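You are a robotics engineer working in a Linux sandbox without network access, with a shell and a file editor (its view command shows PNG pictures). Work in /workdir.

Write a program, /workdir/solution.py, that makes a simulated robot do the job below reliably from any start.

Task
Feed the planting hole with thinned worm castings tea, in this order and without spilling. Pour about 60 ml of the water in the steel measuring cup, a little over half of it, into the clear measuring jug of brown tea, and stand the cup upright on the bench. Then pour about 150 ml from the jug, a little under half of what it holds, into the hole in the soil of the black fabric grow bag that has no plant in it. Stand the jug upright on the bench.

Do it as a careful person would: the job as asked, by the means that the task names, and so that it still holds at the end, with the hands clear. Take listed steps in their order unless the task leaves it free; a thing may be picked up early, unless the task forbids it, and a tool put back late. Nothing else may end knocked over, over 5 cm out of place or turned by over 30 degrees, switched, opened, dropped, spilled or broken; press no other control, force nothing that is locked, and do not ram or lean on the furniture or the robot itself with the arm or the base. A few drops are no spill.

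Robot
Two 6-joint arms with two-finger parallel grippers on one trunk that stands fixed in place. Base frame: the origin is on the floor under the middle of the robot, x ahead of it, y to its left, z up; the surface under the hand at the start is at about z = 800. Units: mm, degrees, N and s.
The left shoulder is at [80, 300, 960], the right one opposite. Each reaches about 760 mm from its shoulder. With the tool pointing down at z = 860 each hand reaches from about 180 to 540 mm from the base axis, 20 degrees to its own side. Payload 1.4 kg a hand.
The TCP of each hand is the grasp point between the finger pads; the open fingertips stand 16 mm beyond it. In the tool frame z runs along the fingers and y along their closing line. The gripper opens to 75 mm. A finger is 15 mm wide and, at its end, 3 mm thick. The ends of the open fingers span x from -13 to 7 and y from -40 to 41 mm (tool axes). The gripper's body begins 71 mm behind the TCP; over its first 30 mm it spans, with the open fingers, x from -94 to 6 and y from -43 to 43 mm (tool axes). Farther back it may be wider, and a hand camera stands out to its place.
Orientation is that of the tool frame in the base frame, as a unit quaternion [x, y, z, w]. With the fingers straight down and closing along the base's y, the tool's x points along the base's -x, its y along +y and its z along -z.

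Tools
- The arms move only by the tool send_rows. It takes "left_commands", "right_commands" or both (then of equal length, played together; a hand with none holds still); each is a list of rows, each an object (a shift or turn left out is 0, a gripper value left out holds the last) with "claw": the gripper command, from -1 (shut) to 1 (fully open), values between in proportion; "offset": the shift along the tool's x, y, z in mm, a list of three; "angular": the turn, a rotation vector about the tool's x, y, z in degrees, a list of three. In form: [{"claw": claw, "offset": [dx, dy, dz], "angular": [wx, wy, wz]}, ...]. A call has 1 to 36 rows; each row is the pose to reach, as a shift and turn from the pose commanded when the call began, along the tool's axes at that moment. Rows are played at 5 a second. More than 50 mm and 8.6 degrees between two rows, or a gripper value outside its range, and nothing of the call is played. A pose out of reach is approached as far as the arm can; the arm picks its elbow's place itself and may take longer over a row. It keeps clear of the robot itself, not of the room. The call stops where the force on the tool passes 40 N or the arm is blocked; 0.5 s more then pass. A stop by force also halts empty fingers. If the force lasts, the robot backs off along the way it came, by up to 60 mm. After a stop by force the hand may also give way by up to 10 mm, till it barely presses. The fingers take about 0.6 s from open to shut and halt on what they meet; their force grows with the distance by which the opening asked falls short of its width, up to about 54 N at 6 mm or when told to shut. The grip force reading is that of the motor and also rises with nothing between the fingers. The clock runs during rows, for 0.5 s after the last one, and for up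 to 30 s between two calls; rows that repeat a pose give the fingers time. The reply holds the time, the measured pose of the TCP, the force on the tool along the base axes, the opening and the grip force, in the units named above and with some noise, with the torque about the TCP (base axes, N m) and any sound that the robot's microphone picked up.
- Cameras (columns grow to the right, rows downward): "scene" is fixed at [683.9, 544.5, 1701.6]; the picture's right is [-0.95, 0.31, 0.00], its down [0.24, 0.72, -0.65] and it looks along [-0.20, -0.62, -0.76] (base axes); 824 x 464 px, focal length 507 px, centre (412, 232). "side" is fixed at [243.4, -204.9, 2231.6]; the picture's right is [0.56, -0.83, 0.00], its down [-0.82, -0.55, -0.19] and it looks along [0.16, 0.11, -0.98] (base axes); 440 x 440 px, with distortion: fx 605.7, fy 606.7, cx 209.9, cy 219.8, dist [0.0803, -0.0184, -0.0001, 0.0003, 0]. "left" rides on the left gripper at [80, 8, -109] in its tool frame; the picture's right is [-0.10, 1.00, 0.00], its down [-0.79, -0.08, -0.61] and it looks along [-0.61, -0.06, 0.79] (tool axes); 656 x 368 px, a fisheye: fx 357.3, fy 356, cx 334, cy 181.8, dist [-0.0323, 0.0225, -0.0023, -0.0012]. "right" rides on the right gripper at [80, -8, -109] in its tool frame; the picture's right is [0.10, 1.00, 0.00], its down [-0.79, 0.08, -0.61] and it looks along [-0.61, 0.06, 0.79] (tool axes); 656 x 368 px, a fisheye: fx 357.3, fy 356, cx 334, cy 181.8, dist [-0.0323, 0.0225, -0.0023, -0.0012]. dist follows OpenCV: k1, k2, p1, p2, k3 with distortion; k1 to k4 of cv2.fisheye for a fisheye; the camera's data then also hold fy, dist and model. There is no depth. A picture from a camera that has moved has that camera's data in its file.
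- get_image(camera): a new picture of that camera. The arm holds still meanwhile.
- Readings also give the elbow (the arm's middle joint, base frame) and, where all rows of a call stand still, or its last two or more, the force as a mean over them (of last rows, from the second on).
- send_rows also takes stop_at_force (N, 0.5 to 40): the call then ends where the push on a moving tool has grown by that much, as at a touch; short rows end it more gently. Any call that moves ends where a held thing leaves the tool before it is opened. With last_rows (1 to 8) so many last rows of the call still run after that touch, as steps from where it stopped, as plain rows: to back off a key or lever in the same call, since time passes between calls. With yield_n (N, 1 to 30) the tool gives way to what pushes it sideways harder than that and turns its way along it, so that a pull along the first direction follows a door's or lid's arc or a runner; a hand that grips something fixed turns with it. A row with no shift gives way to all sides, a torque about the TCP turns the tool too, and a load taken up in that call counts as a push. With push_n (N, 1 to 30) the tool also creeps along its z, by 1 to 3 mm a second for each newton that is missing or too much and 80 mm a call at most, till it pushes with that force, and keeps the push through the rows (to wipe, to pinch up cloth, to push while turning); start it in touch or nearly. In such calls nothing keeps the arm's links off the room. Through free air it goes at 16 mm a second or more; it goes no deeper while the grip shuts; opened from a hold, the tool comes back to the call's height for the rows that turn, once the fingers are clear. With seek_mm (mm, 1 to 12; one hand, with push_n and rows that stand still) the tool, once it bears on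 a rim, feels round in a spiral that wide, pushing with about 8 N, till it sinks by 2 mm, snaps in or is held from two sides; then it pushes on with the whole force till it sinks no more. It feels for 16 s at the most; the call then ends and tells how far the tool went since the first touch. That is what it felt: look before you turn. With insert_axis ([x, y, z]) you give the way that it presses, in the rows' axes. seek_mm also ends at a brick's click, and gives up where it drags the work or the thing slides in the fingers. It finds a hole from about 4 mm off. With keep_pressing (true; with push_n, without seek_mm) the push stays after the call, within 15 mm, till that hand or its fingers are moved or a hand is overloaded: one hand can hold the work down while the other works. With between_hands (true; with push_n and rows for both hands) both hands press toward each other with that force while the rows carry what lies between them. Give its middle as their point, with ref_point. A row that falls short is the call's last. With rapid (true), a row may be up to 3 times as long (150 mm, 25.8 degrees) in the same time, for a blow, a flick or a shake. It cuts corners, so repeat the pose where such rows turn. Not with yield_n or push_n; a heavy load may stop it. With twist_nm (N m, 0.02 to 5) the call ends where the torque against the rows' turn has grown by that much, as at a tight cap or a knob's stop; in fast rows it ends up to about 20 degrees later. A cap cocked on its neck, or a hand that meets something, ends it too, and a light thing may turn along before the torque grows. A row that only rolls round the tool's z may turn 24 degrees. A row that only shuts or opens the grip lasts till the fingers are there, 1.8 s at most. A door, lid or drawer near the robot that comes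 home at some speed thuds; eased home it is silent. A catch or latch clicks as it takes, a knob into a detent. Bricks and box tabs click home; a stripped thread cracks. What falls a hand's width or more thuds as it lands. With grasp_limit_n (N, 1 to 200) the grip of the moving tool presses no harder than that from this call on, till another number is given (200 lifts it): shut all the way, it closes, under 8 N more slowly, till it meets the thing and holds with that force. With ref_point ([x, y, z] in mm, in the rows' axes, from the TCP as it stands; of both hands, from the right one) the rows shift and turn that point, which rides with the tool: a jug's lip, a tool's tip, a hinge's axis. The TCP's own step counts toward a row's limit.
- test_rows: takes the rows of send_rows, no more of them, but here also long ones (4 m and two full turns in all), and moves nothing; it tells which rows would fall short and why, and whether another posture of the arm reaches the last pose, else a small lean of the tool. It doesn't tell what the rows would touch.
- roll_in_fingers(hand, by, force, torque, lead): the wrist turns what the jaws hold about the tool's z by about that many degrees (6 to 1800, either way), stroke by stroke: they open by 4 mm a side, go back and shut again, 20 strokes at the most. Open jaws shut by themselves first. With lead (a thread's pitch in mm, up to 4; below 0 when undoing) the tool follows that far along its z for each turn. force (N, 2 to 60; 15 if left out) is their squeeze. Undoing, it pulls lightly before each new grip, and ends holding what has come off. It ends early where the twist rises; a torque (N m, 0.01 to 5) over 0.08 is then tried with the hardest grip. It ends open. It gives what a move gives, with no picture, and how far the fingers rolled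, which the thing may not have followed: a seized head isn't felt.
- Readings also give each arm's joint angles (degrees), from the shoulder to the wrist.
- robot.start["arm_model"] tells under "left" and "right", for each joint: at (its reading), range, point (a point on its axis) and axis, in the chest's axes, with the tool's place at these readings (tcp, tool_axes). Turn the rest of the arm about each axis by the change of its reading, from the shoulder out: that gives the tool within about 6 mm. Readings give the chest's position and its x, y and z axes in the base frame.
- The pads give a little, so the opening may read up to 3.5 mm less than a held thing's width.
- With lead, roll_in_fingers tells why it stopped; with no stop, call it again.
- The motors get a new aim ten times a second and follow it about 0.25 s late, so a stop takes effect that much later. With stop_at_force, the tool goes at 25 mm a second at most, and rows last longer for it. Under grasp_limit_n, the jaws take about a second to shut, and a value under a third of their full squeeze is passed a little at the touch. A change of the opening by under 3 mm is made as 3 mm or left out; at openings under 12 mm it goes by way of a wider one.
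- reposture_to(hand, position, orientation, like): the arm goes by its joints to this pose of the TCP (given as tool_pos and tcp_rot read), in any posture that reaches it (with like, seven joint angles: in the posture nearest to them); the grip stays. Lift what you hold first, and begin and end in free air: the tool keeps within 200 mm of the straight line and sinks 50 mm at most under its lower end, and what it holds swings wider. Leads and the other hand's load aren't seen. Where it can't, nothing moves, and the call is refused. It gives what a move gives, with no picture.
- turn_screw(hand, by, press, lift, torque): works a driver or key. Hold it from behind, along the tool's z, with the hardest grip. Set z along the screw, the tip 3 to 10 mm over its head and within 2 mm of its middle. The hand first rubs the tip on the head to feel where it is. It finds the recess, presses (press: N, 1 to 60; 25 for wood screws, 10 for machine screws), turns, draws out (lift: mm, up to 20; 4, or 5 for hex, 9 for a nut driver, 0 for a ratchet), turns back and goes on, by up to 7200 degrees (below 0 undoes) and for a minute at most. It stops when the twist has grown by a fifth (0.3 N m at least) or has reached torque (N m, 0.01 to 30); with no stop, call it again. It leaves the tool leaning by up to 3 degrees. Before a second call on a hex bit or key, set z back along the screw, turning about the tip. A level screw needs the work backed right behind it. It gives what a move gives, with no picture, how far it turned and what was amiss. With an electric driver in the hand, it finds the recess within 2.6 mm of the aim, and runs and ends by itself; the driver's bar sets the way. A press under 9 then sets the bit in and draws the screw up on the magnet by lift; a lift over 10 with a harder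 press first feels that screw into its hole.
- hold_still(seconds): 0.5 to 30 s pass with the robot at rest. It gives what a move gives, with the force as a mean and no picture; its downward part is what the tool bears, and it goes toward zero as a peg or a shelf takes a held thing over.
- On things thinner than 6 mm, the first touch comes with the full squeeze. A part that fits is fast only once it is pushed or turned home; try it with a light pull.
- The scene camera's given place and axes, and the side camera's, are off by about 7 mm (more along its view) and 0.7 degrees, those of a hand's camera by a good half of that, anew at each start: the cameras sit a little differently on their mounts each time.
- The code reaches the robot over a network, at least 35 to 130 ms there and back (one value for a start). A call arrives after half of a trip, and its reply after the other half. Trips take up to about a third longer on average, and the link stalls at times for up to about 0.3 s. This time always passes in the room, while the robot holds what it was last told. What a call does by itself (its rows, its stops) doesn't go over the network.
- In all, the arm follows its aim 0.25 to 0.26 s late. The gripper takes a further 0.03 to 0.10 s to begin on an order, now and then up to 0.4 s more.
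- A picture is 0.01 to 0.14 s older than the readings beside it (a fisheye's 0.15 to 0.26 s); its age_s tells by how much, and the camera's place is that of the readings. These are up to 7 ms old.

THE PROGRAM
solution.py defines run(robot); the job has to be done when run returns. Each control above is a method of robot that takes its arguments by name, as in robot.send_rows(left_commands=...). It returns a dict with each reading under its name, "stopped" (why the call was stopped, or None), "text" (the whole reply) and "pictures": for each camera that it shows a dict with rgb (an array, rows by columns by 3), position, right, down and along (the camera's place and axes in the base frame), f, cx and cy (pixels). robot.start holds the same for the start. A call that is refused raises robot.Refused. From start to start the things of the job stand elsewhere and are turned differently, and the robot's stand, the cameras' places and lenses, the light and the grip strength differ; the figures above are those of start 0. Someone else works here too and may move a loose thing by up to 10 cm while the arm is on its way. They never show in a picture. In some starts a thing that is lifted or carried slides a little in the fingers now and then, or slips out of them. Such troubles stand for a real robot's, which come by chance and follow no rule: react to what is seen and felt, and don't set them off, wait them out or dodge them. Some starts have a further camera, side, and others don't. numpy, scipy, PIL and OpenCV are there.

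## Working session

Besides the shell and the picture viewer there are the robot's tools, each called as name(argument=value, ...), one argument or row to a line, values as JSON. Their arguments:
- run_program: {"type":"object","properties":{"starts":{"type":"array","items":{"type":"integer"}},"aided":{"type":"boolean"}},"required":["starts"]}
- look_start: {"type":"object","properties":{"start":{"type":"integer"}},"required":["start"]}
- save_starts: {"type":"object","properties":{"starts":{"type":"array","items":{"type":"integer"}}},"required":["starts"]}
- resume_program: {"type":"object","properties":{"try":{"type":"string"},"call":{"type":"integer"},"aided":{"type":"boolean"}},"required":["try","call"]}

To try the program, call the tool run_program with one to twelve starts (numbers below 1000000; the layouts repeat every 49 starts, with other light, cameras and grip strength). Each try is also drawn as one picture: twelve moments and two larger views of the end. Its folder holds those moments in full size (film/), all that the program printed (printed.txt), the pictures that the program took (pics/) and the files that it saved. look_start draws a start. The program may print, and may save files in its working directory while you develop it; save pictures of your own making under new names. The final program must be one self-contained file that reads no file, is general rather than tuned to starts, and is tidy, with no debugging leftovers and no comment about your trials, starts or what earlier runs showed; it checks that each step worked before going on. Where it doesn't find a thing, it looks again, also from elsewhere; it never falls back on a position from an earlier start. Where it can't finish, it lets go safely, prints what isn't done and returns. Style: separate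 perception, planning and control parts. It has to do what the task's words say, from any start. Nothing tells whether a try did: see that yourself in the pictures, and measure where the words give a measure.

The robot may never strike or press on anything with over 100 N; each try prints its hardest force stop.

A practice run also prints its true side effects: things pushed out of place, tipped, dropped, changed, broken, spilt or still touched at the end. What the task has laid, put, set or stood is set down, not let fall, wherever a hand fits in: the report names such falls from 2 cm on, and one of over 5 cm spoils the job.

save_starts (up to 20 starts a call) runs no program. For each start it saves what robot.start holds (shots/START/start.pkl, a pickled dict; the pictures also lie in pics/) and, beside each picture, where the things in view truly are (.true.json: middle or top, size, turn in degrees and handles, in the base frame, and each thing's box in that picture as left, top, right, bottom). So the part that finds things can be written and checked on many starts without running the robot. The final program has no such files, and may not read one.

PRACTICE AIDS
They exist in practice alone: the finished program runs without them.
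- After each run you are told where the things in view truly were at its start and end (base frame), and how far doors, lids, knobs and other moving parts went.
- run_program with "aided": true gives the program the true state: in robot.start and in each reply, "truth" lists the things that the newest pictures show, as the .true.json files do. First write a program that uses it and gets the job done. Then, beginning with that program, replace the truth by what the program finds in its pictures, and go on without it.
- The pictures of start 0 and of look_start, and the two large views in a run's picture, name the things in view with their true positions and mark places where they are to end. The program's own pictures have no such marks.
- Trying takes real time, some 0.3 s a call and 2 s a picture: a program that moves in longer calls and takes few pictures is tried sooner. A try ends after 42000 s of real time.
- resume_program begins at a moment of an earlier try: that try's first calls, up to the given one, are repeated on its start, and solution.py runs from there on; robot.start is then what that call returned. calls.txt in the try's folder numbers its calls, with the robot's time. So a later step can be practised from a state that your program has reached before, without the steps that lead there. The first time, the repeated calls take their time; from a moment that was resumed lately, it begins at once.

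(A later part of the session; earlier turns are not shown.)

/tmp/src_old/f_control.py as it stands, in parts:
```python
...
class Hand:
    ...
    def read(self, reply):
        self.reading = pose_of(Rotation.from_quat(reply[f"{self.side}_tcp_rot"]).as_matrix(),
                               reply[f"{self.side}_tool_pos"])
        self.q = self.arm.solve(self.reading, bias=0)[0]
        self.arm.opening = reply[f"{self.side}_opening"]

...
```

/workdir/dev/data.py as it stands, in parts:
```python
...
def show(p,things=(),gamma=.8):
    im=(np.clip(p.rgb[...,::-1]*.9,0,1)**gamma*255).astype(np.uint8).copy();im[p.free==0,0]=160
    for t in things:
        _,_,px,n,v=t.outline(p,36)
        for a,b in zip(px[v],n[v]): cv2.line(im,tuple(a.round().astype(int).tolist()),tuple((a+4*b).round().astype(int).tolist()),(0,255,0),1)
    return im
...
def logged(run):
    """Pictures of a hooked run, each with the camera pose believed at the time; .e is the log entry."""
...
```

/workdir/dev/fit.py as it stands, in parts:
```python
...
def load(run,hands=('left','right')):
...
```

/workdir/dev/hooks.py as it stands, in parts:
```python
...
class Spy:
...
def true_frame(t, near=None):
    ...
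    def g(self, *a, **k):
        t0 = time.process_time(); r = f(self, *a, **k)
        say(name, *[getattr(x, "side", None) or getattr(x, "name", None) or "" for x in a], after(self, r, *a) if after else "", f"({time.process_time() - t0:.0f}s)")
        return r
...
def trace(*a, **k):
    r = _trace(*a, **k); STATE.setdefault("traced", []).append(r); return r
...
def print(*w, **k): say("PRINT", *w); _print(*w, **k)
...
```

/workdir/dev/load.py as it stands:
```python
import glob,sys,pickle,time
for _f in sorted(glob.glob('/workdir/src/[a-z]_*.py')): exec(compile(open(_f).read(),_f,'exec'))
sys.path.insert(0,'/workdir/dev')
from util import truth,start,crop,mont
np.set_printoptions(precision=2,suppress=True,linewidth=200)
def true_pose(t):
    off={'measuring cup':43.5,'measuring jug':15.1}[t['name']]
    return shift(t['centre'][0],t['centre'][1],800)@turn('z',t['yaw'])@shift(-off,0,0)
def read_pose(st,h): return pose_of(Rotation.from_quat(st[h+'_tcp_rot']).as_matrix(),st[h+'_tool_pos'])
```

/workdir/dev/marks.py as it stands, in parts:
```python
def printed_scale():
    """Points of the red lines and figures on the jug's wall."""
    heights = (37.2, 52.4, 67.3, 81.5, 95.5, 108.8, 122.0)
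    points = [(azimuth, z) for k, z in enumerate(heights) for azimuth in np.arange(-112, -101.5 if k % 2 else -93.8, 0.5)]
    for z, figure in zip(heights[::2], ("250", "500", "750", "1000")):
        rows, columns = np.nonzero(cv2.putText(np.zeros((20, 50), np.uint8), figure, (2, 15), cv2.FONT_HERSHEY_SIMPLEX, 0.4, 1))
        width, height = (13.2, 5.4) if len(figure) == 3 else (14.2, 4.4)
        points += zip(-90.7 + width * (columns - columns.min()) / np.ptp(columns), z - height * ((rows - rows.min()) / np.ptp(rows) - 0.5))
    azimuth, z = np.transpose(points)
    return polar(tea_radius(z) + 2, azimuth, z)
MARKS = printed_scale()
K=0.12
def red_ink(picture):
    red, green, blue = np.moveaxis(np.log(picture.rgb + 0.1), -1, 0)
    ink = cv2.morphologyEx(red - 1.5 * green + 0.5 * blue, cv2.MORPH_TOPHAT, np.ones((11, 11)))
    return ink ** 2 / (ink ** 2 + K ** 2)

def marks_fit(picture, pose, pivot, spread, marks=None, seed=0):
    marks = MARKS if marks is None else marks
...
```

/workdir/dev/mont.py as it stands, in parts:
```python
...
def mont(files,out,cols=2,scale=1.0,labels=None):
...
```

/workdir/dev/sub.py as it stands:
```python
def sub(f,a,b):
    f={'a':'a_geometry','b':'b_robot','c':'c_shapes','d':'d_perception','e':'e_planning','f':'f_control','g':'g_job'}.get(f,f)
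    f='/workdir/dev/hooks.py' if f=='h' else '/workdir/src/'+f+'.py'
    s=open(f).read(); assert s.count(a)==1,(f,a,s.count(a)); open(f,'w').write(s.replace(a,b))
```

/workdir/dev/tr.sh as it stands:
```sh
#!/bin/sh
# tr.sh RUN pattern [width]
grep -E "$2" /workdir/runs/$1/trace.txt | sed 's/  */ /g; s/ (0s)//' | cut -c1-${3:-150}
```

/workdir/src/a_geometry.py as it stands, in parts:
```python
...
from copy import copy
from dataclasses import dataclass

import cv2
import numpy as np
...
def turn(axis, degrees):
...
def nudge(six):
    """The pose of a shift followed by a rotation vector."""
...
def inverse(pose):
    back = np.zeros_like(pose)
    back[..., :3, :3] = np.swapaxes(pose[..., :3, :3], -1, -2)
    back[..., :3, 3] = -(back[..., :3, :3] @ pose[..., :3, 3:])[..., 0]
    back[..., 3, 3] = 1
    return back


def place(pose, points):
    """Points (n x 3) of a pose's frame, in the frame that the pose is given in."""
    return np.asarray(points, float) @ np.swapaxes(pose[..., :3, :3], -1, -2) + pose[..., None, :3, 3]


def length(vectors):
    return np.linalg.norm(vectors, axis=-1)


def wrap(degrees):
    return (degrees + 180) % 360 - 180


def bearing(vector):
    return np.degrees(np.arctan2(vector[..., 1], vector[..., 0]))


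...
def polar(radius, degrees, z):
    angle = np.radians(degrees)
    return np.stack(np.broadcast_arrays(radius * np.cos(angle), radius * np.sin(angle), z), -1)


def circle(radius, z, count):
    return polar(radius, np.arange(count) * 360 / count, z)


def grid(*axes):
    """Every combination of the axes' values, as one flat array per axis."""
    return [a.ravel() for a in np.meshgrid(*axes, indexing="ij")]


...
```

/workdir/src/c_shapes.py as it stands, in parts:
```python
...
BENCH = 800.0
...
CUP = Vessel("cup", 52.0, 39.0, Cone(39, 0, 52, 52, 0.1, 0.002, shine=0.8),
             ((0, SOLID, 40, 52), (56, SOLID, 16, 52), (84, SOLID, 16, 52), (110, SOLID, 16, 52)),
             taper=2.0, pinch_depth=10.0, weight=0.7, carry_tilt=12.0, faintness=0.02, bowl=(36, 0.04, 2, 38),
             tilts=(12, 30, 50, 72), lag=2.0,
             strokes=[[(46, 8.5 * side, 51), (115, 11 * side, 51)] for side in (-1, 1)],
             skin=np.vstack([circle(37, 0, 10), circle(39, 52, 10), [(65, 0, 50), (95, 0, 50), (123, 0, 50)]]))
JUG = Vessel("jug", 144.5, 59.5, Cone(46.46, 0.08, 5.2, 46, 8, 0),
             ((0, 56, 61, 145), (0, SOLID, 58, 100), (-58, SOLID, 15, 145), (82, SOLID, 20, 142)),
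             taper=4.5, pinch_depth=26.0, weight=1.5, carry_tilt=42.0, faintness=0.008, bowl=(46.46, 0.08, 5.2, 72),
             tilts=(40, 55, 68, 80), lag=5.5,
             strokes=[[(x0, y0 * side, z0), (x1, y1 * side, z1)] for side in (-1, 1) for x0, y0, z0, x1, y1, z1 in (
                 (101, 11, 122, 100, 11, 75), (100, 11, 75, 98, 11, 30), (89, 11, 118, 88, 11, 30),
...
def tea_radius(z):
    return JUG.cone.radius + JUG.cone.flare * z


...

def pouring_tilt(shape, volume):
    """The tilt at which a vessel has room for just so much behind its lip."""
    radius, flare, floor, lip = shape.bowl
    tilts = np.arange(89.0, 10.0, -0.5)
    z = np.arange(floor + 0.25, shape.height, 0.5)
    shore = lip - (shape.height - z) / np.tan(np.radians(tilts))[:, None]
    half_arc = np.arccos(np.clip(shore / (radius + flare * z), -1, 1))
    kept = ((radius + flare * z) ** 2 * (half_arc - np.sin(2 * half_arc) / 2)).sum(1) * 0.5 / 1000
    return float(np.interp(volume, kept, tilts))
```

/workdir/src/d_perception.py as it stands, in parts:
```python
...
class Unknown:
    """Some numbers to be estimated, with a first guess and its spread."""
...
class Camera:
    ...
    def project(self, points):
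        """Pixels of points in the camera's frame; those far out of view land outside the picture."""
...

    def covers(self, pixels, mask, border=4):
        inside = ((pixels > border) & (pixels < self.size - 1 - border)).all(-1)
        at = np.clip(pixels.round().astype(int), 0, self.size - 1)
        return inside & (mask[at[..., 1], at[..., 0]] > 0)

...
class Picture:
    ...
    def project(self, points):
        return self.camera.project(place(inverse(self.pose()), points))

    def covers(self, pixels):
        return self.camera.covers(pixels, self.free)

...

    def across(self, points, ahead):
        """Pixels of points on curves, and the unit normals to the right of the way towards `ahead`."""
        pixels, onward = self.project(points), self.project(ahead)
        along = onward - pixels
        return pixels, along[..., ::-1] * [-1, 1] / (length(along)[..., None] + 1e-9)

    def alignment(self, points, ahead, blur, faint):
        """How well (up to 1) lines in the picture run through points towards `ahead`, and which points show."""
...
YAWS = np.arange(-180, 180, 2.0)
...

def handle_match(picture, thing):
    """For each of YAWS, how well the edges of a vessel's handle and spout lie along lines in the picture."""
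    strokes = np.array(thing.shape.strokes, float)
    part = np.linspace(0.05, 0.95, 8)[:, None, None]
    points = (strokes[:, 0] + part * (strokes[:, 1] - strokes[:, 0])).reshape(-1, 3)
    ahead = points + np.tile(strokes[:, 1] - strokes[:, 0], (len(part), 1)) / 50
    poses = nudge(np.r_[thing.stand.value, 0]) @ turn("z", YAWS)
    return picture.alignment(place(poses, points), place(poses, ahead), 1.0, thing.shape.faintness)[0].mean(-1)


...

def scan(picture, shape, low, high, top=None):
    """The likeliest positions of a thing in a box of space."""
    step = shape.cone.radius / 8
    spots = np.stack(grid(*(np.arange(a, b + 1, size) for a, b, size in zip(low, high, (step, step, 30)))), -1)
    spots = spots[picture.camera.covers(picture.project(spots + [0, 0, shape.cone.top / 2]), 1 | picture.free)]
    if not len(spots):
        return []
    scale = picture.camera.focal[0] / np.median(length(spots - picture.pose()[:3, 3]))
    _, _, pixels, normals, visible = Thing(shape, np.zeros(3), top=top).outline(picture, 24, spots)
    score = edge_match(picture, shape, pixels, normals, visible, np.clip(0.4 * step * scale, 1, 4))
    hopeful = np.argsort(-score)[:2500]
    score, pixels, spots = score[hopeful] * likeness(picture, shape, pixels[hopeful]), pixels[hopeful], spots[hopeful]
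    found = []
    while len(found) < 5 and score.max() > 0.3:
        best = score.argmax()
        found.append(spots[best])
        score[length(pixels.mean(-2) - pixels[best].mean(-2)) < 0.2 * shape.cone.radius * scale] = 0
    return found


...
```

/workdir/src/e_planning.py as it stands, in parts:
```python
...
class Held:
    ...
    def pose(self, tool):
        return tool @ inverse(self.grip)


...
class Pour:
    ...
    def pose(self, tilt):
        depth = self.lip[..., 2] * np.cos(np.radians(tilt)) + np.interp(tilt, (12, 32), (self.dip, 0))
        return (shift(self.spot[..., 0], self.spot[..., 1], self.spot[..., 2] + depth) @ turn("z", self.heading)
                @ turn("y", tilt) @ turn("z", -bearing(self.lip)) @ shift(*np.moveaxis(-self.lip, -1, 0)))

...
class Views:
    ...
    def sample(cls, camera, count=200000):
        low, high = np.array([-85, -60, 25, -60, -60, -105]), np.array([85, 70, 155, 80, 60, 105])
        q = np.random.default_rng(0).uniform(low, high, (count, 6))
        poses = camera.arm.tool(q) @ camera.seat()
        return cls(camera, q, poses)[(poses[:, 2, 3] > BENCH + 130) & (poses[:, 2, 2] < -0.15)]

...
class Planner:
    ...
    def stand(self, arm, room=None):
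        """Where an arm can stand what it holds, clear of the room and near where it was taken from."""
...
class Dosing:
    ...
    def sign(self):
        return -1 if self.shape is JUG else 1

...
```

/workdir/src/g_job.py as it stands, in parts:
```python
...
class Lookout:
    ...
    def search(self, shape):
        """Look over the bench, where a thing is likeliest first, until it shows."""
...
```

View /tmp/m.png

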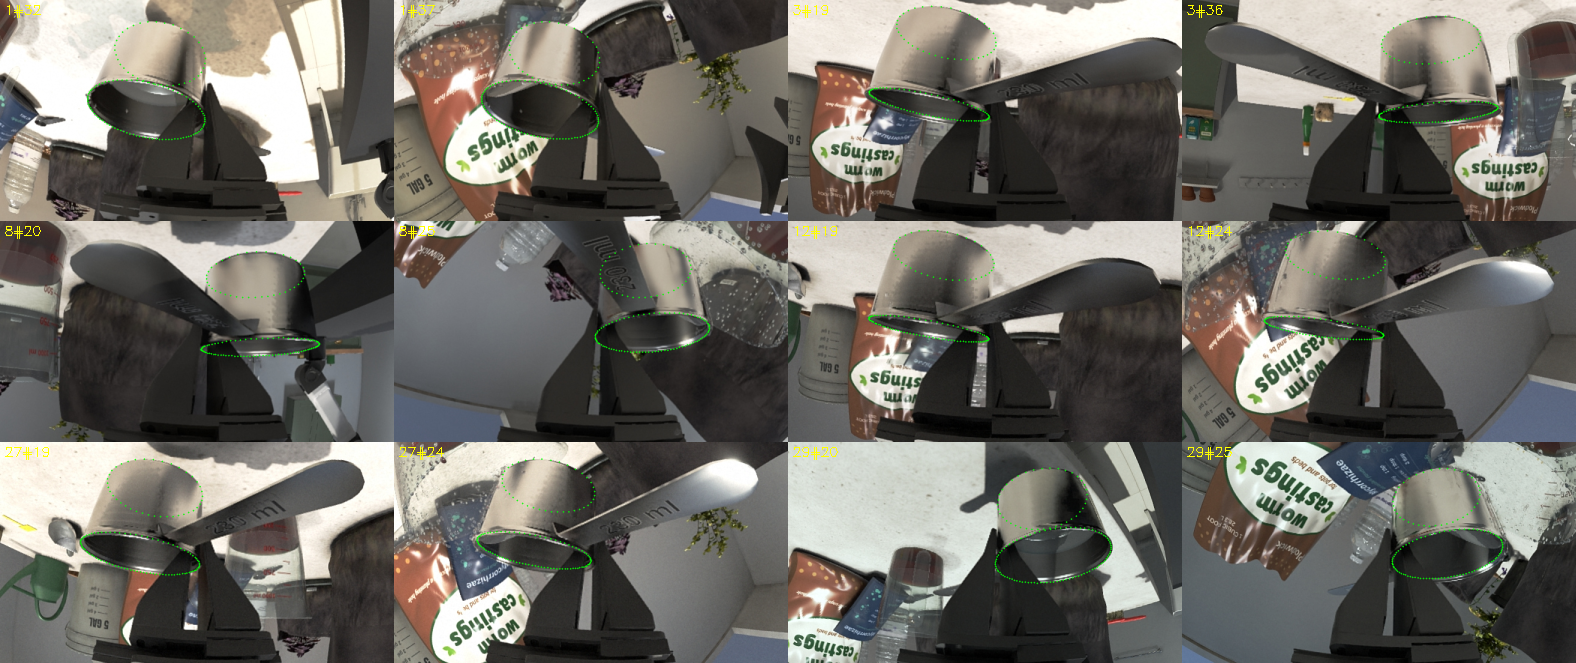

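```bash
cd /workdir && dev/tr.sh 017_start3 "orient jug|PRINT|MOVED|take" 130 | head -32; cat > dev/t_yaw.py <<'E'
import sys,re; sys.path.insert(0,'/workdir/dev')
exec(open('/workdir/dev/data.py').read()); exec(open('/workdir/dev/marks.py').read())
out=[]
for run in sys.argv[2:]:
    lines=open(f'/workdir/runs/{run}/trace.txt').read().splitlines()
    pos={int(m[1]):(np.array([float(m[2]),float(m[3]),BENCH]),float(m[4])) for l in lines for m in [re.search(r'pic (\d+) \w+ jug (?:NEW )?\[ *(\S+) +(\S+?) *\] yaw \S+ top (\S+)',l)] if m}
    for p in logged(run):
        if p.index not in pos or 'measuring jug' not in p.e['truth']: continue
        m,s=trace(p,JUG,pos[p.index][0],(30,30,1.5,.3,.3),Unknown([pos[p.index][1]],8))
        th=s.thing;h=handle_match(p,th)
        red, green, blue = np.moveaxis(np.log(p.rgb + 0.1), -1, 0)
        c=red-1.5*green+.5*blue
        px=p.project(place(nudge(np.r_[th.stand.value,0])@turn('z',YAWS),MARKS[::2]));vis=p.covers(px);ms=[]
        for k,K in ((5,.04),(7,.05),(11,.12)):
            ink=cv2.morphologyEx(c,cv2.MORPH_TOPHAT,np.ones((k,k)));ink=ink**2/(ink**2+K*K)
            image=cv2.GaussianBlur(ink,(0,0),1)-cv2.GaussianBlur(ink,(0,0),6)
            norm=image/np.sqrt(cv2.GaussianBlur(image**2,(0,0),6)+0.02**2)
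            ms+=[(sample(norm,px)*vis).mean(-1),(sample(image,px)*vis).mean(-1)*8]
        out.append((run,p.index,p.e['cam'],p.e['truth']['measuring jug']['yaw'],h,ms))
pickle.dump(out,open(sys.argv[1],'wb'))
E
(OMP_NUM_THREADS=1 python3 dev/t_yaw.py /tmp/ya.pkl 017_start{3,8,12,29,1} & OMP_NUM_THREADS=1 python3 dev/t_yaw.py /tmp/yb.pkl 017_start{27,30,37,48,34}; wait)
cat > /tmp/ev.py <<'E'
import pickle,numpy as np
D=pickle.load(open('/tmp/ya.pkl','rb'))+pickle.load(open('/tmp/yb.pkl','rb'));Y=np.arange(-180,180,2.);wrap=lambda d:(d+180)%360-180
def ev(name,f):
    e=np.array([wrap(Y[f(d).argmax()]-d[3]) for d in D]);ok=abs(e)<12
    G={}
    for d in D: G.setdefault((d[0],d[3]),[]).append(f(d))
    M=[(v[abs(wrap(Y-k[1]))<=12].max()-v[abs(wrap(Y-k[1]))>24].max()) for k,g in G.items() for i in range(len(g)-2) for v in [sum(g[i:i+3])]]
    print(name,'single ok %.2f err %.1f±%.1f'%(ok.mean(),e[ok].mean(),e[ok].std()),'triples margin pct',np.percentile(M,[0,3,10,50]).round(2))
ev('handle',lambda d:d[4])
for k in range(6): ev(f'm{k}',lambda d:d[5][k]); ev(f'  +handle',lambda d:d[5][k]*.5+d[4])
E
python3 /tmp/ev.py
```

```text
 144.4 orient jug 15 -164.0 margin 0.41
 181.3 take right cup grip az -49 lean 45 q [ 39.4 3.6 126.8 3.3 16.3 12.8] (2s)
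 188.3 orient jug 16 -164.0 margin 0.32
 195.0 orient jug 17 -166.0 margin 0.22
 201.3 orient jug 18 -166.0 margin 0.28
 207.4 orient jug 19 -166.0 margin 0.13
 213.8 orient jug 20 -166.0 margin 0.11
 218.8 orient jug 21 -166.0 margin 0.00
 223.3 orient jug 22 94.0 margin 0.15
 227.7 orient jug 23 94.0 margin 0.38
 227.7 PRINT Held up: the jug's handle was not made out.
 285.9 orient jug 27 92.0 margin 0.36
 301.3 orient jug 28 92.0 margin 0.40
 344.5 take right cup grip az 49 lean 45 q [ 43.1 22.3 97.9 62. 45.2 101. ] (2s)
 350.9 orient jug 29 92.0 margin 0.53
 477.3 ** MOVED measuring cup [384.0, -252.0, 824.0] 152.0 -> [383.0, -258.0, 826.0] 157.0 tilt 0 tcp [263.3, 336.0, 1192.9] [380.
 516.1 orient jug 33 92.0 margin 0.55
 565.1 ** MOVED measuring jug [575.0, -49.0, 872.0] -162.0 -> [574.0, -49.0, 873.0] -152.0 tilt 1 tcp [271.1, 7.8, 1047.9] [532.3,
 574.2 take right jug grip az 82 lean 45 q [ 21.3 44.5 46.8 63.4 -40.3 -66.1] (5s)
 583.8 PRINT Held up: the right arm was stopped: stopped in row 6 (right hand): the held thing left the tool; the commanded pose i
 588.8 PRINT Held up: the right arm cannot reach along a straight move.
 628.2 orient jug 2 -12.0 margin 0.21
 651.2 orient jug 3 -18.0 margin 0.07
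 657.5 orient jug 4 156.0 margin 0.16
 663.1 orient jug 5 156.0 margin 0.08
 678.0 orient jug 6 156.0 margin 0.06
 686.0 orient jug 7 156.0 margin 0.42
 702.4 orient jug 8 156.0 margin 0.32
 710.0 orient jug 9 156.0 margin 0.60
 772.8 take right jug grip az 115 lean 35 q [22.4 41. 52.3 49.3 12.1 22.5] (6s)
 851.3 orient jug 2 -140.0 margin 2.97
 912.5 take left jug grip az -37 lean 45 q [-47.7 29.5 73.4 37.5 25.9 40.2] (5s)
handle single ok 0.49 err 0.1±4.2 triples margin pct [-0.71 -0.41 -0.22  0.17]
m0 single ok 0.62 err 0.3±2.6 triples margin pct [-1.1  -0.65 -0.33  0.72]
  +handle single ok 0.78 err 0.1±3.0 triples margin pct [-0.41 -0.13  0.1   0.74]
m1 single ok 0.51 err 0.1±2.5 triples margin pct [-1.   -0.83 -0.52  0.42]
  +handle single ok 0.74 err -0.0±3.1 triples margin pct [-0.68 -0.2  -0.02  0.62]
m2 single ok 0.64 err 0.5±3.0 triples margin pct [-1.02 -0.71 -0.32  0.74]
  +handle single ok 0.77 err -0.0±3.0 triples margin pct [-0.36 -0.16  0.13  0.74]
m3 single ok 0.52 err -0.0±2.8 triples margin pct [-1.44 -0.94 -0.64  0.46]
  +handle single ok 0.72 err -0.0±3.1 triples margin pct [-0.89 -0.21 -0.01  0.71]
m4 single ok 0.56 err -0.0±2.8 triples margin pct [-1.15 -0.72 -0.42  0.47]
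  +handle single ok 0.77 err 0.1±3.3 triples margin pct [-0.59 -0.2   0.05  0.64]
m5 single ok 0.41 err 0.0±3.1 triples margin pct [-1.25 -0.79 -0.56  0.13]
  +handle single ok 0.68 err 0.0±3.3 triples margin pct [-0.66 -0.32 -0.06  0.48]
```

```bash
cd /workdir && python3 - <<'E'
s=open('dev/t_yaw.py').read()
a=s.index("        for k,K in");b=s.index("        out.append")
s=s[:a]+'''        W=place(th.pose()@turn('z',YAWS),MARKS[::2]);ray=p.pose()[:3,3]-W;n=(W-th.position)*[1,1,0]
        face=np.abs((ray*n).sum(-1))/length(ray)/length(n)
        for k,K,b in ((7,.05,1),(7,.05,.6),(7,.03,1),(11,.08,1)):
            ink=cv2.morphologyEx(c,cv2.MORPH_TOPHAT,np.ones((k,k)));ink=ink**2/(ink**2+K*K)
            image=cv2.GaussianBlur(ink,(0,0),b)-cv2.GaussianBlur(ink,(0,0),6)
            norm=image/np.sqrt(cv2.GaussianBlur(image**2,(0,0),6)+0.02**2)
            ms+=[(sample(norm,px)*vis*face**.5).mean(-1)*1.3]
        for cc in (c,red-green,red-1.25*green):
          for b,B in ((.7,2.5),(1,5)):
            image=cv2.GaussianBlur(cc,(0,0),b)-cv2.GaussianBlur(cc,(0,0),B)
            norm=image/np.sqrt(cv2.GaussianBlur(image**2,(0,0),4)+0.005**2)
            ms+=[(sample(norm,px)*vis*face**.5).mean(-1)*1.3]
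'''+s[b:]
open('dev/t_yaw.py','w').write(s)
s=open('/tmp/ev.py').read()
s=s[:s.index("for k in range(6)")]+'''sq=lambda x:np.maximum(x,0)**2
for k in range(10): ev(f'm{k}+h',lambda d:d[5][k]*.7+d[4]); ev(f'   sq',lambda d:sq(d[5][k]*.7+d[4]))
'''
open('/tmp/ev.py','w').write(s)
E
(OMP_NUM_THREADS=1 python3 dev/t_yaw.py /tmp/ya.pkl 017_start{3,8,12,29,1} & OMP_NUM_THREADS=1 python3 dev/t_yaw.py /tmp/yb.pkl 017_start{27,30,37,48,34}; wait); python3 /tmp/ev.py
```

```text
handle single ok 0.49 err 0.1±4.2 triples margin pct [-0.71 -0.41 -0.22  0.17]
m0+h single ok 0.78 err -0.1±2.9 triples margin pct [-0.46 -0.14  0.1   0.91]
   sq single ok 0.78 err -0.1±2.9 triples margin pct [-0.31 -0.08  0.04  0.74]
m1+h single ok 0.78 err -0.3±2.7 triples margin pct [-0.41 -0.14  0.11  0.91]
   sq single ok 0.78 err -0.3±2.7 triples margin pct [-0.26 -0.08  0.05  0.73]
m2+h single ok 0.79 err -0.2±2.8 triples margin pct [-0.43 -0.15  0.13  0.99]
   sq single ok 0.79 err -0.2±2.8 triples margin pct [-0.3  -0.06  0.03  0.82]
m3+h single ok 0.79 err -0.1±3.0 triples margin pct [-0.53 -0.2   0.1   0.85]
   sq single ok 0.79 err -0.1±3.0 triples margin pct [-0.3  -0.11 -0.01  0.65]
m4+h single ok 0.74 err -0.4±2.8 triples margin pct [-0.68 -0.3  -0.12  0.71]
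   sq single ok 0.74 err -0.4±2.8 triples margin pct [-0.29 -0.21 -0.04  0.5 ]
m5+h single ok 0.70 err 0.1±3.2 triples margin pct [-0.75 -0.44 -0.22  0.74]
   sq single ok 0.69 err 0.1±3.2 triples margin pct [-0.61 -0.21 -0.09  0.5 ]
m6+h single ok 0.75 err -0.4±2.7 triples margin pct [-0.61 -0.34 -0.09  0.76]
   sq single ok 0.75 err -0.4±2.7 triples margin pct [-0.27 -0.19 -0.04  0.59]
m7+h single ok 0.72 err 0.0±3.0 triples margin pct [-0.73 -0.43 -0.22  0.8 ]
   sq single ok 0.71 err 0.1±3.0 triples margin pct [-0.54 -0.22 -0.1   0.58]
m8+h single ok 0.70 err -0.4±2.4 triples margin pct [-1.21 -0.43 -0.13  0.77]
   sq single ok 0.70 err -0.4±2.4 triples margin pct [-0.79 -0.27 -0.06  0.68]
m9+h single ok 0.66 err -0.1±2.9 triples margin pct [-1.34 -0.55 -0.29  0.68]
   sq single ok 0.66 err -0.1±2.9 triples margin pct [-0.97 -0.32 -0.18  0.57]
```

```bash
cd /workdir && cat > /tmp/ev2.py <<'E'
exec(open('/tmp/ev.py').read().split("ev('handle'")[0])
sq=lambda x:np.maximum(x,0)**2
for w in (.7,1,1.4):
  f=lambda d:sq((d[5][2]*w+d[4])*1.7/(1+w))
  ev(f'w{w}',f)
f=lambda d:sq(d[5][2]*.7+d[4])
for c in ('left','right','scene','side'):
    e=[(abs(wrap(Y[f(d).argmax()]-d[3]))<12,f(d).max()) for d in D if d[2]==c];print(c,len(e),np.mean([a for a,_ in e]).round(2),'peak ok',np.percentile([b for a,b in e if a],[10,50]).round(2),'peak bad',np.percentile([b for a,b in e if not a] or [0],[50,90,100]).round(2))
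G={}
for d in D: G.setdefault((d[0],d[3]),[]).append(f(d))
for k,g in G.items():
    V=np.cumsum(g,0);m=[v[abs(wrap(Y-k[1]))<=12].max()-v[abs(wrap(Y-k[1]))>24].max() for v in V]
    if len(g)>2: print(k[0][9:],k[1],*np.round(m[1::2],1),'err',wrap(Y[V[-1].argmax()]-k[1]))
E
python3 /tmp/ev2.py
```

```text
w0.7 single ok 0.79 err -0.2±2.8 triples margin pct [-0.3  -0.06  0.03  0.82]
w1 single ok 0.77 err -0.1±2.6 triples margin pct [-0.24 -0.07  0.02  1.01]
w1.4 single ok 0.73 err 0.0±2.6 triples margin pct [-0.22 -0.11 -0.01  1.17]
left 133 0.75 peak ok [0.17 0.51] peak bad [0.1  0.23 0.66]
right 172 0.8 peak ok [0.11 0.48] peak bad [0.12 0.2  0.29]
scene 16 0.88 peak ok [0.07 0.17] peak bad [0.08 0.09 0.09]
side 18 0.94 peak ok [0.05 0.13] peak bad [0.27 0.27 0.27]
3 -163.0 0.6 0.6 0.7 1.0 1.3 1.3 2.1 2.6 2.8 3.1 3.2 3.3 3.6 3.7 3.8 4.2 3.8 4.1 err -1.0
3 157.0 1.2 2.1 2.6 3.2 3.5 3.7 err -1.0
3 -144.0 0.8 0.9 err 0.0
8 -97.0 0.5 0.6 3.2 5.7 7.0 7.6 9.0 12.0 14.8 17.9 20.7 err -1.0
8 -96.0 2.0 3.8 err 0.0
12 84.0 0.9 1.9 2.5 4.0 5.7 6.9 7.7 9.1 9.9 10.8 11.8 12.8 err 0.0
12 61.0 0.7 1.2 err 1.0
29 -163.0 0.1 0.3 0.2 0.2 0.8 0.8 0.9 0.9 1.7 2.8 3.0 3.6 4.5 err -1.0
29 -157.0 0.7 0.7 err -1.0
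1 60.0 0.0 0.4 0.3 1.4 1.7 2.2 3.2 4.5 5.3 5.7 6.0 7.8 9.1 10.0 err -2.0
1 38.0 1.9 1.8 err -2.0
27 -86.0 0.2 1.0 1.4 3.0 5.9 7.0 9.2 12.7 14.8 18.3 22.5 err 0.0
27 -90.0 1.8 5.0 7.4 err 0.0
27 -109.0 1.4 3.8 err 1.0
30 70.0 -0.1 -0.0 -0.1 0.2 1.1 1.2 1.3 1.5 3.2 3.7 5.1 5.8 6.8 err 0.0
30 61.0 0.4 0.9 err 9.0
37 81.0 0.1 0.3 0.3 0.5 1.7 3.0 3.2 3.4 3.9 4.5 4.7 err 1.0
37 58.0 0.5 0.8 err 0.0
48 -170.0 0.2 0.4 0.2 0.8 1.3 1.4 1.5 1.5 1.8 err -2.0
48 -158.0 0.8 1.5 2.0 2.6 3.7 err 0.0
48 -140.0 0.5 0.9 err 0.0
34 -42.0 0.9 1.2 2.9 4.3 6.4 9.2 9.2 9.3 9.6 10.6 12.2 12.2 err 0.0
34 19.0 0.7 0.7 err 1.0
```

```bash
cd /workdir && cat > /tmp/p1.py <<'E'
import sys; sys.path.insert(0,'/workdir/dev')
from sub import sub
sub('a',"from dataclasses import dataclass\n","from dataclasses import dataclass\nfrom functools import cached_property\n")
sub('c','''def pouring_tilt(shape, volume):''','''def printed_scale():
    """Points of the red lines and figures on the jug's wall."""
    heights = (37.2, 52.4, 67.3, 81.5, 95.5, 108.8, 122.0)
    points = [(azimuth, z) for k, z in enumerate(heights)
              for azimuth in np.arange(-112, -101.5 if k % 2 else -93.8, 0.5)]
    for z, figure in zip(heights[::2], ("250", "500", "750", "1000")):
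        page = cv2.putText(np.zeros((20, 50), np.uint8), figure, (2, 15), cv2.FONT_HERSHEY_SIMPLEX, 0.4, 1)
        down, along = ((pixels - pixels.min()) / np.ptp(pixels) for pixels in np.nonzero(page))
        width, height = (13.2, 5.4) if len(figure) == 3 else (14.2, 4.4)
        points += zip(-90.7 + width * along, z + height * (0.5 - down))
    azimuth, z = np.transpose(points)
    return polar(tea_radius(z) + 2, azimuth, z)


SCALE = printed_scale()


def pouring_tilt(shape, volume):''')
sub('d','''    def across(self, points, ahead):''','''    @cached_property
    def red_strokes(self):
        red, green, blue = np.moveaxis(np.log(self.rgb + 0.1), -1, 0)
        return cv2.morphologyEx(red - 1.5 * green + 0.5 * blue, cv2.MORPH_TOPHAT, np.ones((9, 9)))

    def ink(self, blur, faint):
        """How much more red print there is at each pixel than around it."""
        ink = self.red_strokes ** 2 / (self.red_strokes ** 2 + faint ** 2)
        return cv2.GaussianBlur(ink, (0, 0), blur) - cv2.GaussianBlur(ink, (0, 0), 3 * blur + 3)

    def print_at(self, points, faint):
        """How clearly (about 0 to 2) red print stands out at points, and which of them show."""
        ink, pixels = self.ink(1, faint), self.project(points)
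        visible = self.camera.covers(pixels)
        return sample(ink / np.sqrt(cv2.GaussianBlur(ink ** 2, (0, 0), 6) + 0.02 ** 2), pixels) * visible, visible

    def across(self, points, ahead):''')
sub('d','''    def covers(self, pixels, mask, border=4):
        inside = ((pixels > border) & (pixels < self.size - 1 - border)).all(-1)
''','''    def covers(self, pixels, mask=None, border=4):
        inside = ((pixels > border) & (pixels < self.size - 1 - border)).all(-1)
        if mask is None:
            return inside
''')
sub('d',"shape.cone.top / 2]), 1 | picture.free)]","shape.cone.top / 2]))]")
s=open('/workdir/src/d_perception.py').read()
a=s.index("def handle_match");b=s.index("def scan(")
s=s[:a]+'''def stroke_points(shape):
    """Points along the edges of a vessel's handle and spout, and points just ahead of them."""
    strokes = np.array(shape.strokes, float)
    part = np.linspace(0.05, 0.95, 8)[:, None, None]
    return [(strokes[:, 0] + (part + step) * (strokes[:, 1] - strokes[:, 0])).reshape(-1, 3) for step in (0, 0.02)]


def yaw_match(picture, thing):
    """For each of YAWS, how well a vessel's handle, and the jug's spout and scale, show where they would be."""
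    poses = nudge(np.r_[thing.stand.value, 0]) @ turn("z", YAWS)
    points, ahead = stroke_points(thing.shape)
    match = picture.alignment(place(poses, points), place(poses, ahead), 1.0, thing.shape.faintness)[0].mean(-1)
    if thing.shape is CUP:
        return match
    marks = place(poses, SCALE[::2])
    rays, normals = picture.pose()[:3, 3] - marks, (marks - thing.position) * [1, 1, 0]
    facing = np.abs((rays * normals).sum(-1)) / length(rays) / length(normals)
    return np.maximum(match + (picture.print_at(marks, 0.03)[0] * np.sqrt(facing)).mean(-1), 0) ** 2


def refine(match, pose, pivot, spread):
    """The pose near this one that matches best, by ever narrower random trials on an ever sharper picture.
    It shifts and turns in the frame `pivot`, and spins about its own axis, by about `spread`."""
    rng, best, scatter = np.random.default_rng(0), np.zeros((1, 7)), np.eye(7)
    for count, blur in zip((6000, 3000, 2000, 1000, 1000, 600, 600, 400, 400, 400), (6, 5, 4, 3, 3, 2, 2, 1, 1, 1)):
        trials = best[rng.integers(len(best), size=count)] + rng.multivariate_normal(np.zeros(7), scatter, count)
        moves = trials * spread
        poses = pivot @ nudge(moves[:, :6]) @ inverse(pivot) @ pose @ turn("z", moves[:, 6])
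        score = match(poses, blur)
        order = np.argsort(0.0015 * blur * (trials ** 2).sum(-1) - score / max(score.max(), 1e-6))[:30]
        best, scatter = trials[order], 0.4 * np.cov(trials[order].T)
    return poses[order[0]]


CUP_EDGES = dict(rim=39, top=51, foot=36, low=0, side=36.2)


def fit_cup(picture, pose, pivot, spread):
    """The pose of the cup near a camera, from its rim, foot, sides and handle; None unless they show well."""
    eye = place(inverse(pose), picture.pose()[None, :3, 3])[0]
    near = np.degrees(np.arccos(min(CUP.rim / length(eye[:2]), 1)))
    around, front = np.arange(0, 360, 10), bearing(eye) + np.linspace(-near, near, 16)
    sides, z = grid(bearing(eye) + np.array([-near, near]), np.linspace(0.15, 0.8, 10) * CUP.height)
    E = CUP_EDGES
    points, ahead = (np.vstack([polar(E["rim"], around + step, E["top"]), polar(E["foot"], front + step, E["low"]),
                                polar(E["side"] + (z + step) * np.tan(np.radians(CUP.taper)), sides, z + step), handle])
                     for step, handle in enumerate(stroke_points(CUP)))

    def match(poses, blur):
        aligned, visible = picture.alignment(place(poses, points), place(poses, ahead), blur, CUP.faintness)
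        return aligned.sum(-1) / np.maximum(visible.sum(-1), np.median(visible.sum(-1)).clip(20))

    pose = refine(match, pose, pivot, spread)
    return match(pose, 1), pose


def fit_jug(picture, pose, pivot, spread):
    """The pose of the jug near a camera, from its printed scale; None unless that shows well."""
    def match(poses, blur):
        pixels = picture.project(place(poses, SCALE[::blur]))
        visible = picture.camera.covers(pixels, border=0)
        return (sample(picture.ink(blur, 0.12), pixels) * visible).sum(-1) / np.sqrt(visible.sum(-1) + 1)

    pose = refine(match, pose, pivot, spread)
    clarity, visible = picture.print_at(place(pose, SCALE), 0.12)
    return clarity.sum() / max(visible.sum(), len(SCALE) / 4), pose


'''+s[b:]
s=s.replace("handle_match(","yaw_match(")
open('/workdir/src/d_perception.py','w').write(s)
E
cp -r src /tmp/src_ctx4 && python3 /tmp/p1.py && cat > dev/t_cupcal.py <<'E'
import sys; sys.path.insert(0,'/workdir/dev')
exec(open('/workdir/dev/data.py').read())
ims=[];lab=[]
for run,i in (('017_start29',20),('017_start30',19),('017_start12',19),('017_start1',32)):
    p=logged(run)[i];e=p.e;pose=e['tool']@inverse(e['grip'])
    m,P=fit_cup(p,pose,e['tool'],(6,3,6,3,6,3,7));print(m)
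    c=p.project(place(P,[(0,0,26)]))[0].astype(int);x0,y0=max(c[0]-130,0),max(c[1]-115,0)
    im=cv2.resize(e['pic']['rgb'][y0:y0+230,x0:x0+260,::-1],None,fx=2,fy=2,interpolation=cv2.INTER_CUBIC);E=CUP_EDGES
    eye=place(inverse(P),p.pose()[None,:3,3])[0];near=np.degrees(np.arccos(37/length(eye[:2])));z=np.arange(4,50,4.)
    for x,y in ((p.project(place(P,np.vstack([circle(E['rim'],E['top'],60),polar(E['foot'],bearing(eye)+np.linspace(-near,near,20),E['low']),polar(E['side']+z*.035,bearing(eye)+near,z),polar(E['side']+z*.035,bearing(eye)-near,z),stroke_points(CUP)[0]])))-[x0,y0])*2+.5).round().astype(int): cv2.circle(im,(int(x),int(y)),1,(0,255,0),-1)
    ims.append(im);lab.append(run)
mont(ims[:3],'/tmp/m.png',3,1,lab)
E
OMP_NUM_THREADS=1 python3 dev/t_cupcal.py
```

```text
0.7452570173308658
0.6794380389038069
0.6346457297057138
0.6971011852366691
```

View /tmp/m.png

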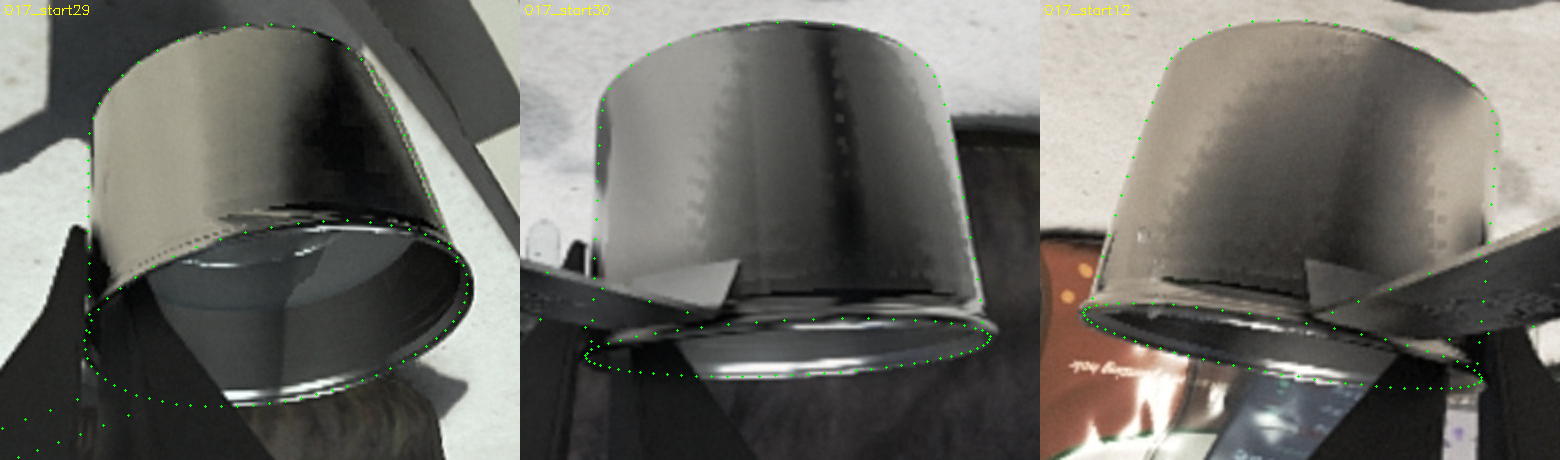

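```bash
cd /workdir && cat > dev/t_cupcal.py <<'E'
import sys; sys.path.insert(0,'/workdir/dev')
exec(open('/workdir/dev/data.py').read())
PS=[p for s in (1,3,8,12,27,29,30,34,37,48) for p in [p for p in logged(f'017_start{s}') if p.e.get('held')=='cup' and p.e['opening']['right']>1][::3]]
for v in eval(sys.argv[1]):
    CUP_EDGES.update(zip(('rim','top','foot','low','side'),v));R=[]
    for p in PS:
        e=p.e;pose=e['tool']@inverse(e['grip']);T=true_frame(e['truth']['measuring cup'],pose)
        m,P=fit_cup(p,pose,e['tool'],(6,3,6,3,6,3,7))
        c=place(inverse(e['tool']),place(P,[(0,0,40)]))[0];c0=place(inverse(e['tool']),place(pose,[(0,0,40)]))[0];ct=place(inverse(e['tool']),place(T,[(0,0,40)]))[0]
        R.append((m,np.degrees(np.arccos(min(1,P[:3,2]@T[:3,2]))),*((c-ct)*[1,np.sign(c[1]),1]),abs(c[1])))
    R=np.array(R);print(v,len(R),R.mean(0),'max ax',R[:,1].max().round(1),'min m',R[:,0].min().round(2),flush=True)
E
(OMP_NUM_THREADS=1 python3 dev/t_cupcal.py "[(39,51,36,0,36.2),(38,51,35,0,35.5),(38,51,34,0,35),(38,51,34,0,35.5),(38,51.5,35,1,35.5)]" >/tmp/a.txt & OMP_NUM_THREADS=1 python3 dev/t_cupcal.py "[(38.5,51,35,0,35.5),(37.5,51,35,0,35.5),(37.5,51,34,0,35),(38,51,35,0,36),(38,51,33,0,34.5)]" > /tmp/b.txt; wait); cat /tmp/a.txt /tmp/b.txt
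```

```text
(39, 51, 36, 0, 36.2) 26 [ 0.65  2.28 -2.09 -0.93  2.78 36.59] max ax 9.3 min m 0.46
(38, 51, 35, 0, 35.5) 26 [ 0.64  2.88 -1.13 -1.26  2.07 36.25] max ax 9.9 min m 0.53
(38, 51, 34, 0, 35) 26 [ 0.63  3.25 -0.43 -1.52  1.91 35.99] max ax 9.9 min m 0.5
(38, 51, 34, 0, 35.5) 26 [ 0.64  3.25 -0.43 -1.77  1.81 35.74] max ax 9.9 min m 0.52
(38, 51.5, 35, 1, 35.5) 26 [ 0.65  2.72 -0.3  -1.73  1.69 35.79] max ax 10.0 min m 0.52
(38.5, 51, 35, 0, 35.5) 26 [ 0.64  2.97 -1.29 -1.47  2.43 36.04] max ax 9.9 min m 0.52
(37.5, 51, 35, 0, 35.5) 26 [ 0.64  3.14 -1.18 -1.35  2.46 36.16] max ax 9.9 min m 0.53
(37.5, 51, 34, 0, 35) 26 [ 0.64  3.4  -0.34 -1.45  1.76 36.06] max ax 9.9 min m 0.51
(38, 51, 35, 0, 36) 26 [ 0.64  3.36 -1.34 -1.27  3.15 36.24] max ax 9.9 min m 0.53
(38, 51, 33, 0, 34.5) 26 [ 0.62  3.11  0.53 -2.02  0.39 35.49] max ax 9.8 min m 0.46
```

```bash
cd /workdir && for r in runs/01[67]_*; do grep -H -E "Held up|MOVED" $r/trace.txt | sed 's/runs.//; s/.trace.txt//; s/  */ /g; s/measuring //; s/\.0//g; s/tcp.*//' | cut -c1-110; done | grep -v "017_start3:\|017_start34\|017_start1:" | awk '{print}' | head -50; dev/tr.sh 017_start48 "cup|PRINT" 120 | sed -n 8,26p
```

```text
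016_start0: 135.9 ** MOVED cup [426, -239, 826] 121 -> [421, -243, 827] 126 tilt 1 
016_start11: 132.1 PRINT Held up: the cup does not show where it was.
016_start3: 266.9 ** MOVED cup [409, -179, 835] 147 -> [407, -176, 826] 147 tilt 0 
016_start6: 131.9 PRINT Held up: the cup does not show where it was.
016_start6: 429.7 PRINT Held up: the jug is out of reach.
016_start6: 500.8 ** MOVED jug [476, -152, 872] -87 -> [480, -157, 874] -95 tilt 3 
016_start7: 129.7 PRINT Held up: the cup does not show where it was.
016_start7: 182.9 ** MOVED cup [341, -123, 826] -135 -> [343, -117, 826] -145 tilt 1 
016_start7: 332.3 ** MOVED jug [558, -141, 872] -42 -> [562, -140, 874] -49 tilt 3 
016_start8: 426 PRINT Held up: the tea's level could not be read.
016_start8: 458.8 ** MOVED jug [495, -138, 881] -110 -> [494, -155, 872] -127 tilt 0 
016_start8: 721.5 ** MOVED jug [493, -158, 878] -133 -> [489, -166, 872] -142 tilt 0 
016_start9: 125.8 PRINT Held up: the cup does not show where it was.
017_start12: 189 ** MOVED cup [372, -186, 826] 150 -> [377, -190, 826] 161 tilt 1 
017_start12: 302.3 ** MOVED cup [384, -297, 823] 173 -> [384, -288, 826] 153 tilt 0 
017_start12: 701.2 ** MOVED jug [433, -146, 880] 70 -> [445, -138, 872] 80 tilt 0 
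017_start27: 380.4 PRINT Held up: the right arm was stopped: stopped in row 13 (right hand): the force on the 
017_start27: 738.2 ** MOVED jug [468, -138, 879] -110 -> [472, -142, 872] -110 tilt 0 
017_start30: 586.9 ** MOVED jug [494, -75, 877] 66 -> [498, -71, 872] 70 tilt 0 
017_start37: 165.2 ** MOVED cup [486, -219, 826] -108 -> [484, -212, 826] -117 tilt 1 
017_start48: 378.4 ** MOVED cup [418, -278, 826] -177 -> [417, -273, 826] 174 tilt 0 
017_start48: 680.5 ** MOVED jug [462, -137, 876] -145 -> [459, -141, 872] -148 tilt 0 
017_start8: 295.2 ** MOVED cup [354, -146, 824] -92 -> [360, -146, 826] -84 tilt 0 
017_start8: 613.3 ** MOVED jug [503, -119, 876] -110 -> [506, -123, 872] -112 tilt 0 
 62.3 orient cup 4 164.0 margin 1.85
 69.7 pic 9 right cup [443.1 -84. ] yaw 164 top 52.0 n5 strain 29 TRUE [435.8 -80.3 800.2] yaw 164.0 tilt 0
 69.7 orient cup 5 164.0 margin 2.02
 84.0 pic 10 right cup [442.4 -84.1] yaw 164 top 52.0 n6 strain 31 TRUE [435.8 -80.3 800.2] yaw 164.0 tilt 0
 84.0 orient cup 6 164.0 margin 2.64
 89.8 pic 11 right cup [442. -84.2] yaw 164 top 52.0 n7 strain 31 TRUE [435.8 -80.3 800.2] yaw 164.0 tilt 0
 89.8 orient cup 7 164.0 margin 3.06
 107.1 pic 12 left cup MISS
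 114.6 pic 13 left cup [438.4 -80. ] yaw 164 top 52.0 n8 strain 40 TRUE [435.8 -80.3 800.2] yaw 164.0 tilt 0
 114.6 orient cup 8 164.0 margin 3.42
 120.1 pic 14 left cup [433.9 -77.5] yaw 164 top 52.0 n9 strain 48 TRUE [435.8 -80.3 800.2] yaw 164.0 tilt 0
 120.1 orient cup 9 164.0 margin 3.77
 126.5 pic 15 left cup [433.3 -76.8] yaw 164 top 52.0 n10 strain 51 TRUE [435.8 -80.3 800.2] yaw 164.0 tilt 0
 126.5 orient cup 10 164.0 margin 4.16
 133.0 pic 16 left cup [433.2 -76. ] yaw 164 top 52.0 n11 strain 52 TRUE [435.8 -80.3 800.2] yaw 164.0 tilt 0
 213.3 orient cup 11 164.0 margin 4.47
 219.7 pic 22 left cup [433.4 -75.3] yaw 164 top 52.0 n12 strain 56 TRUE [435.8 -80.3 800.2] yaw 164.0 tilt 0
 219.7 orient cup 12 164.0 margin 4.84
 227.1 pic 23 left cup [432.7 -74.8] yaw 164 top 52.0 n13 strain 62 TRUE [435.8 -80.3 800.2] yaw 164.0 tilt 0
```

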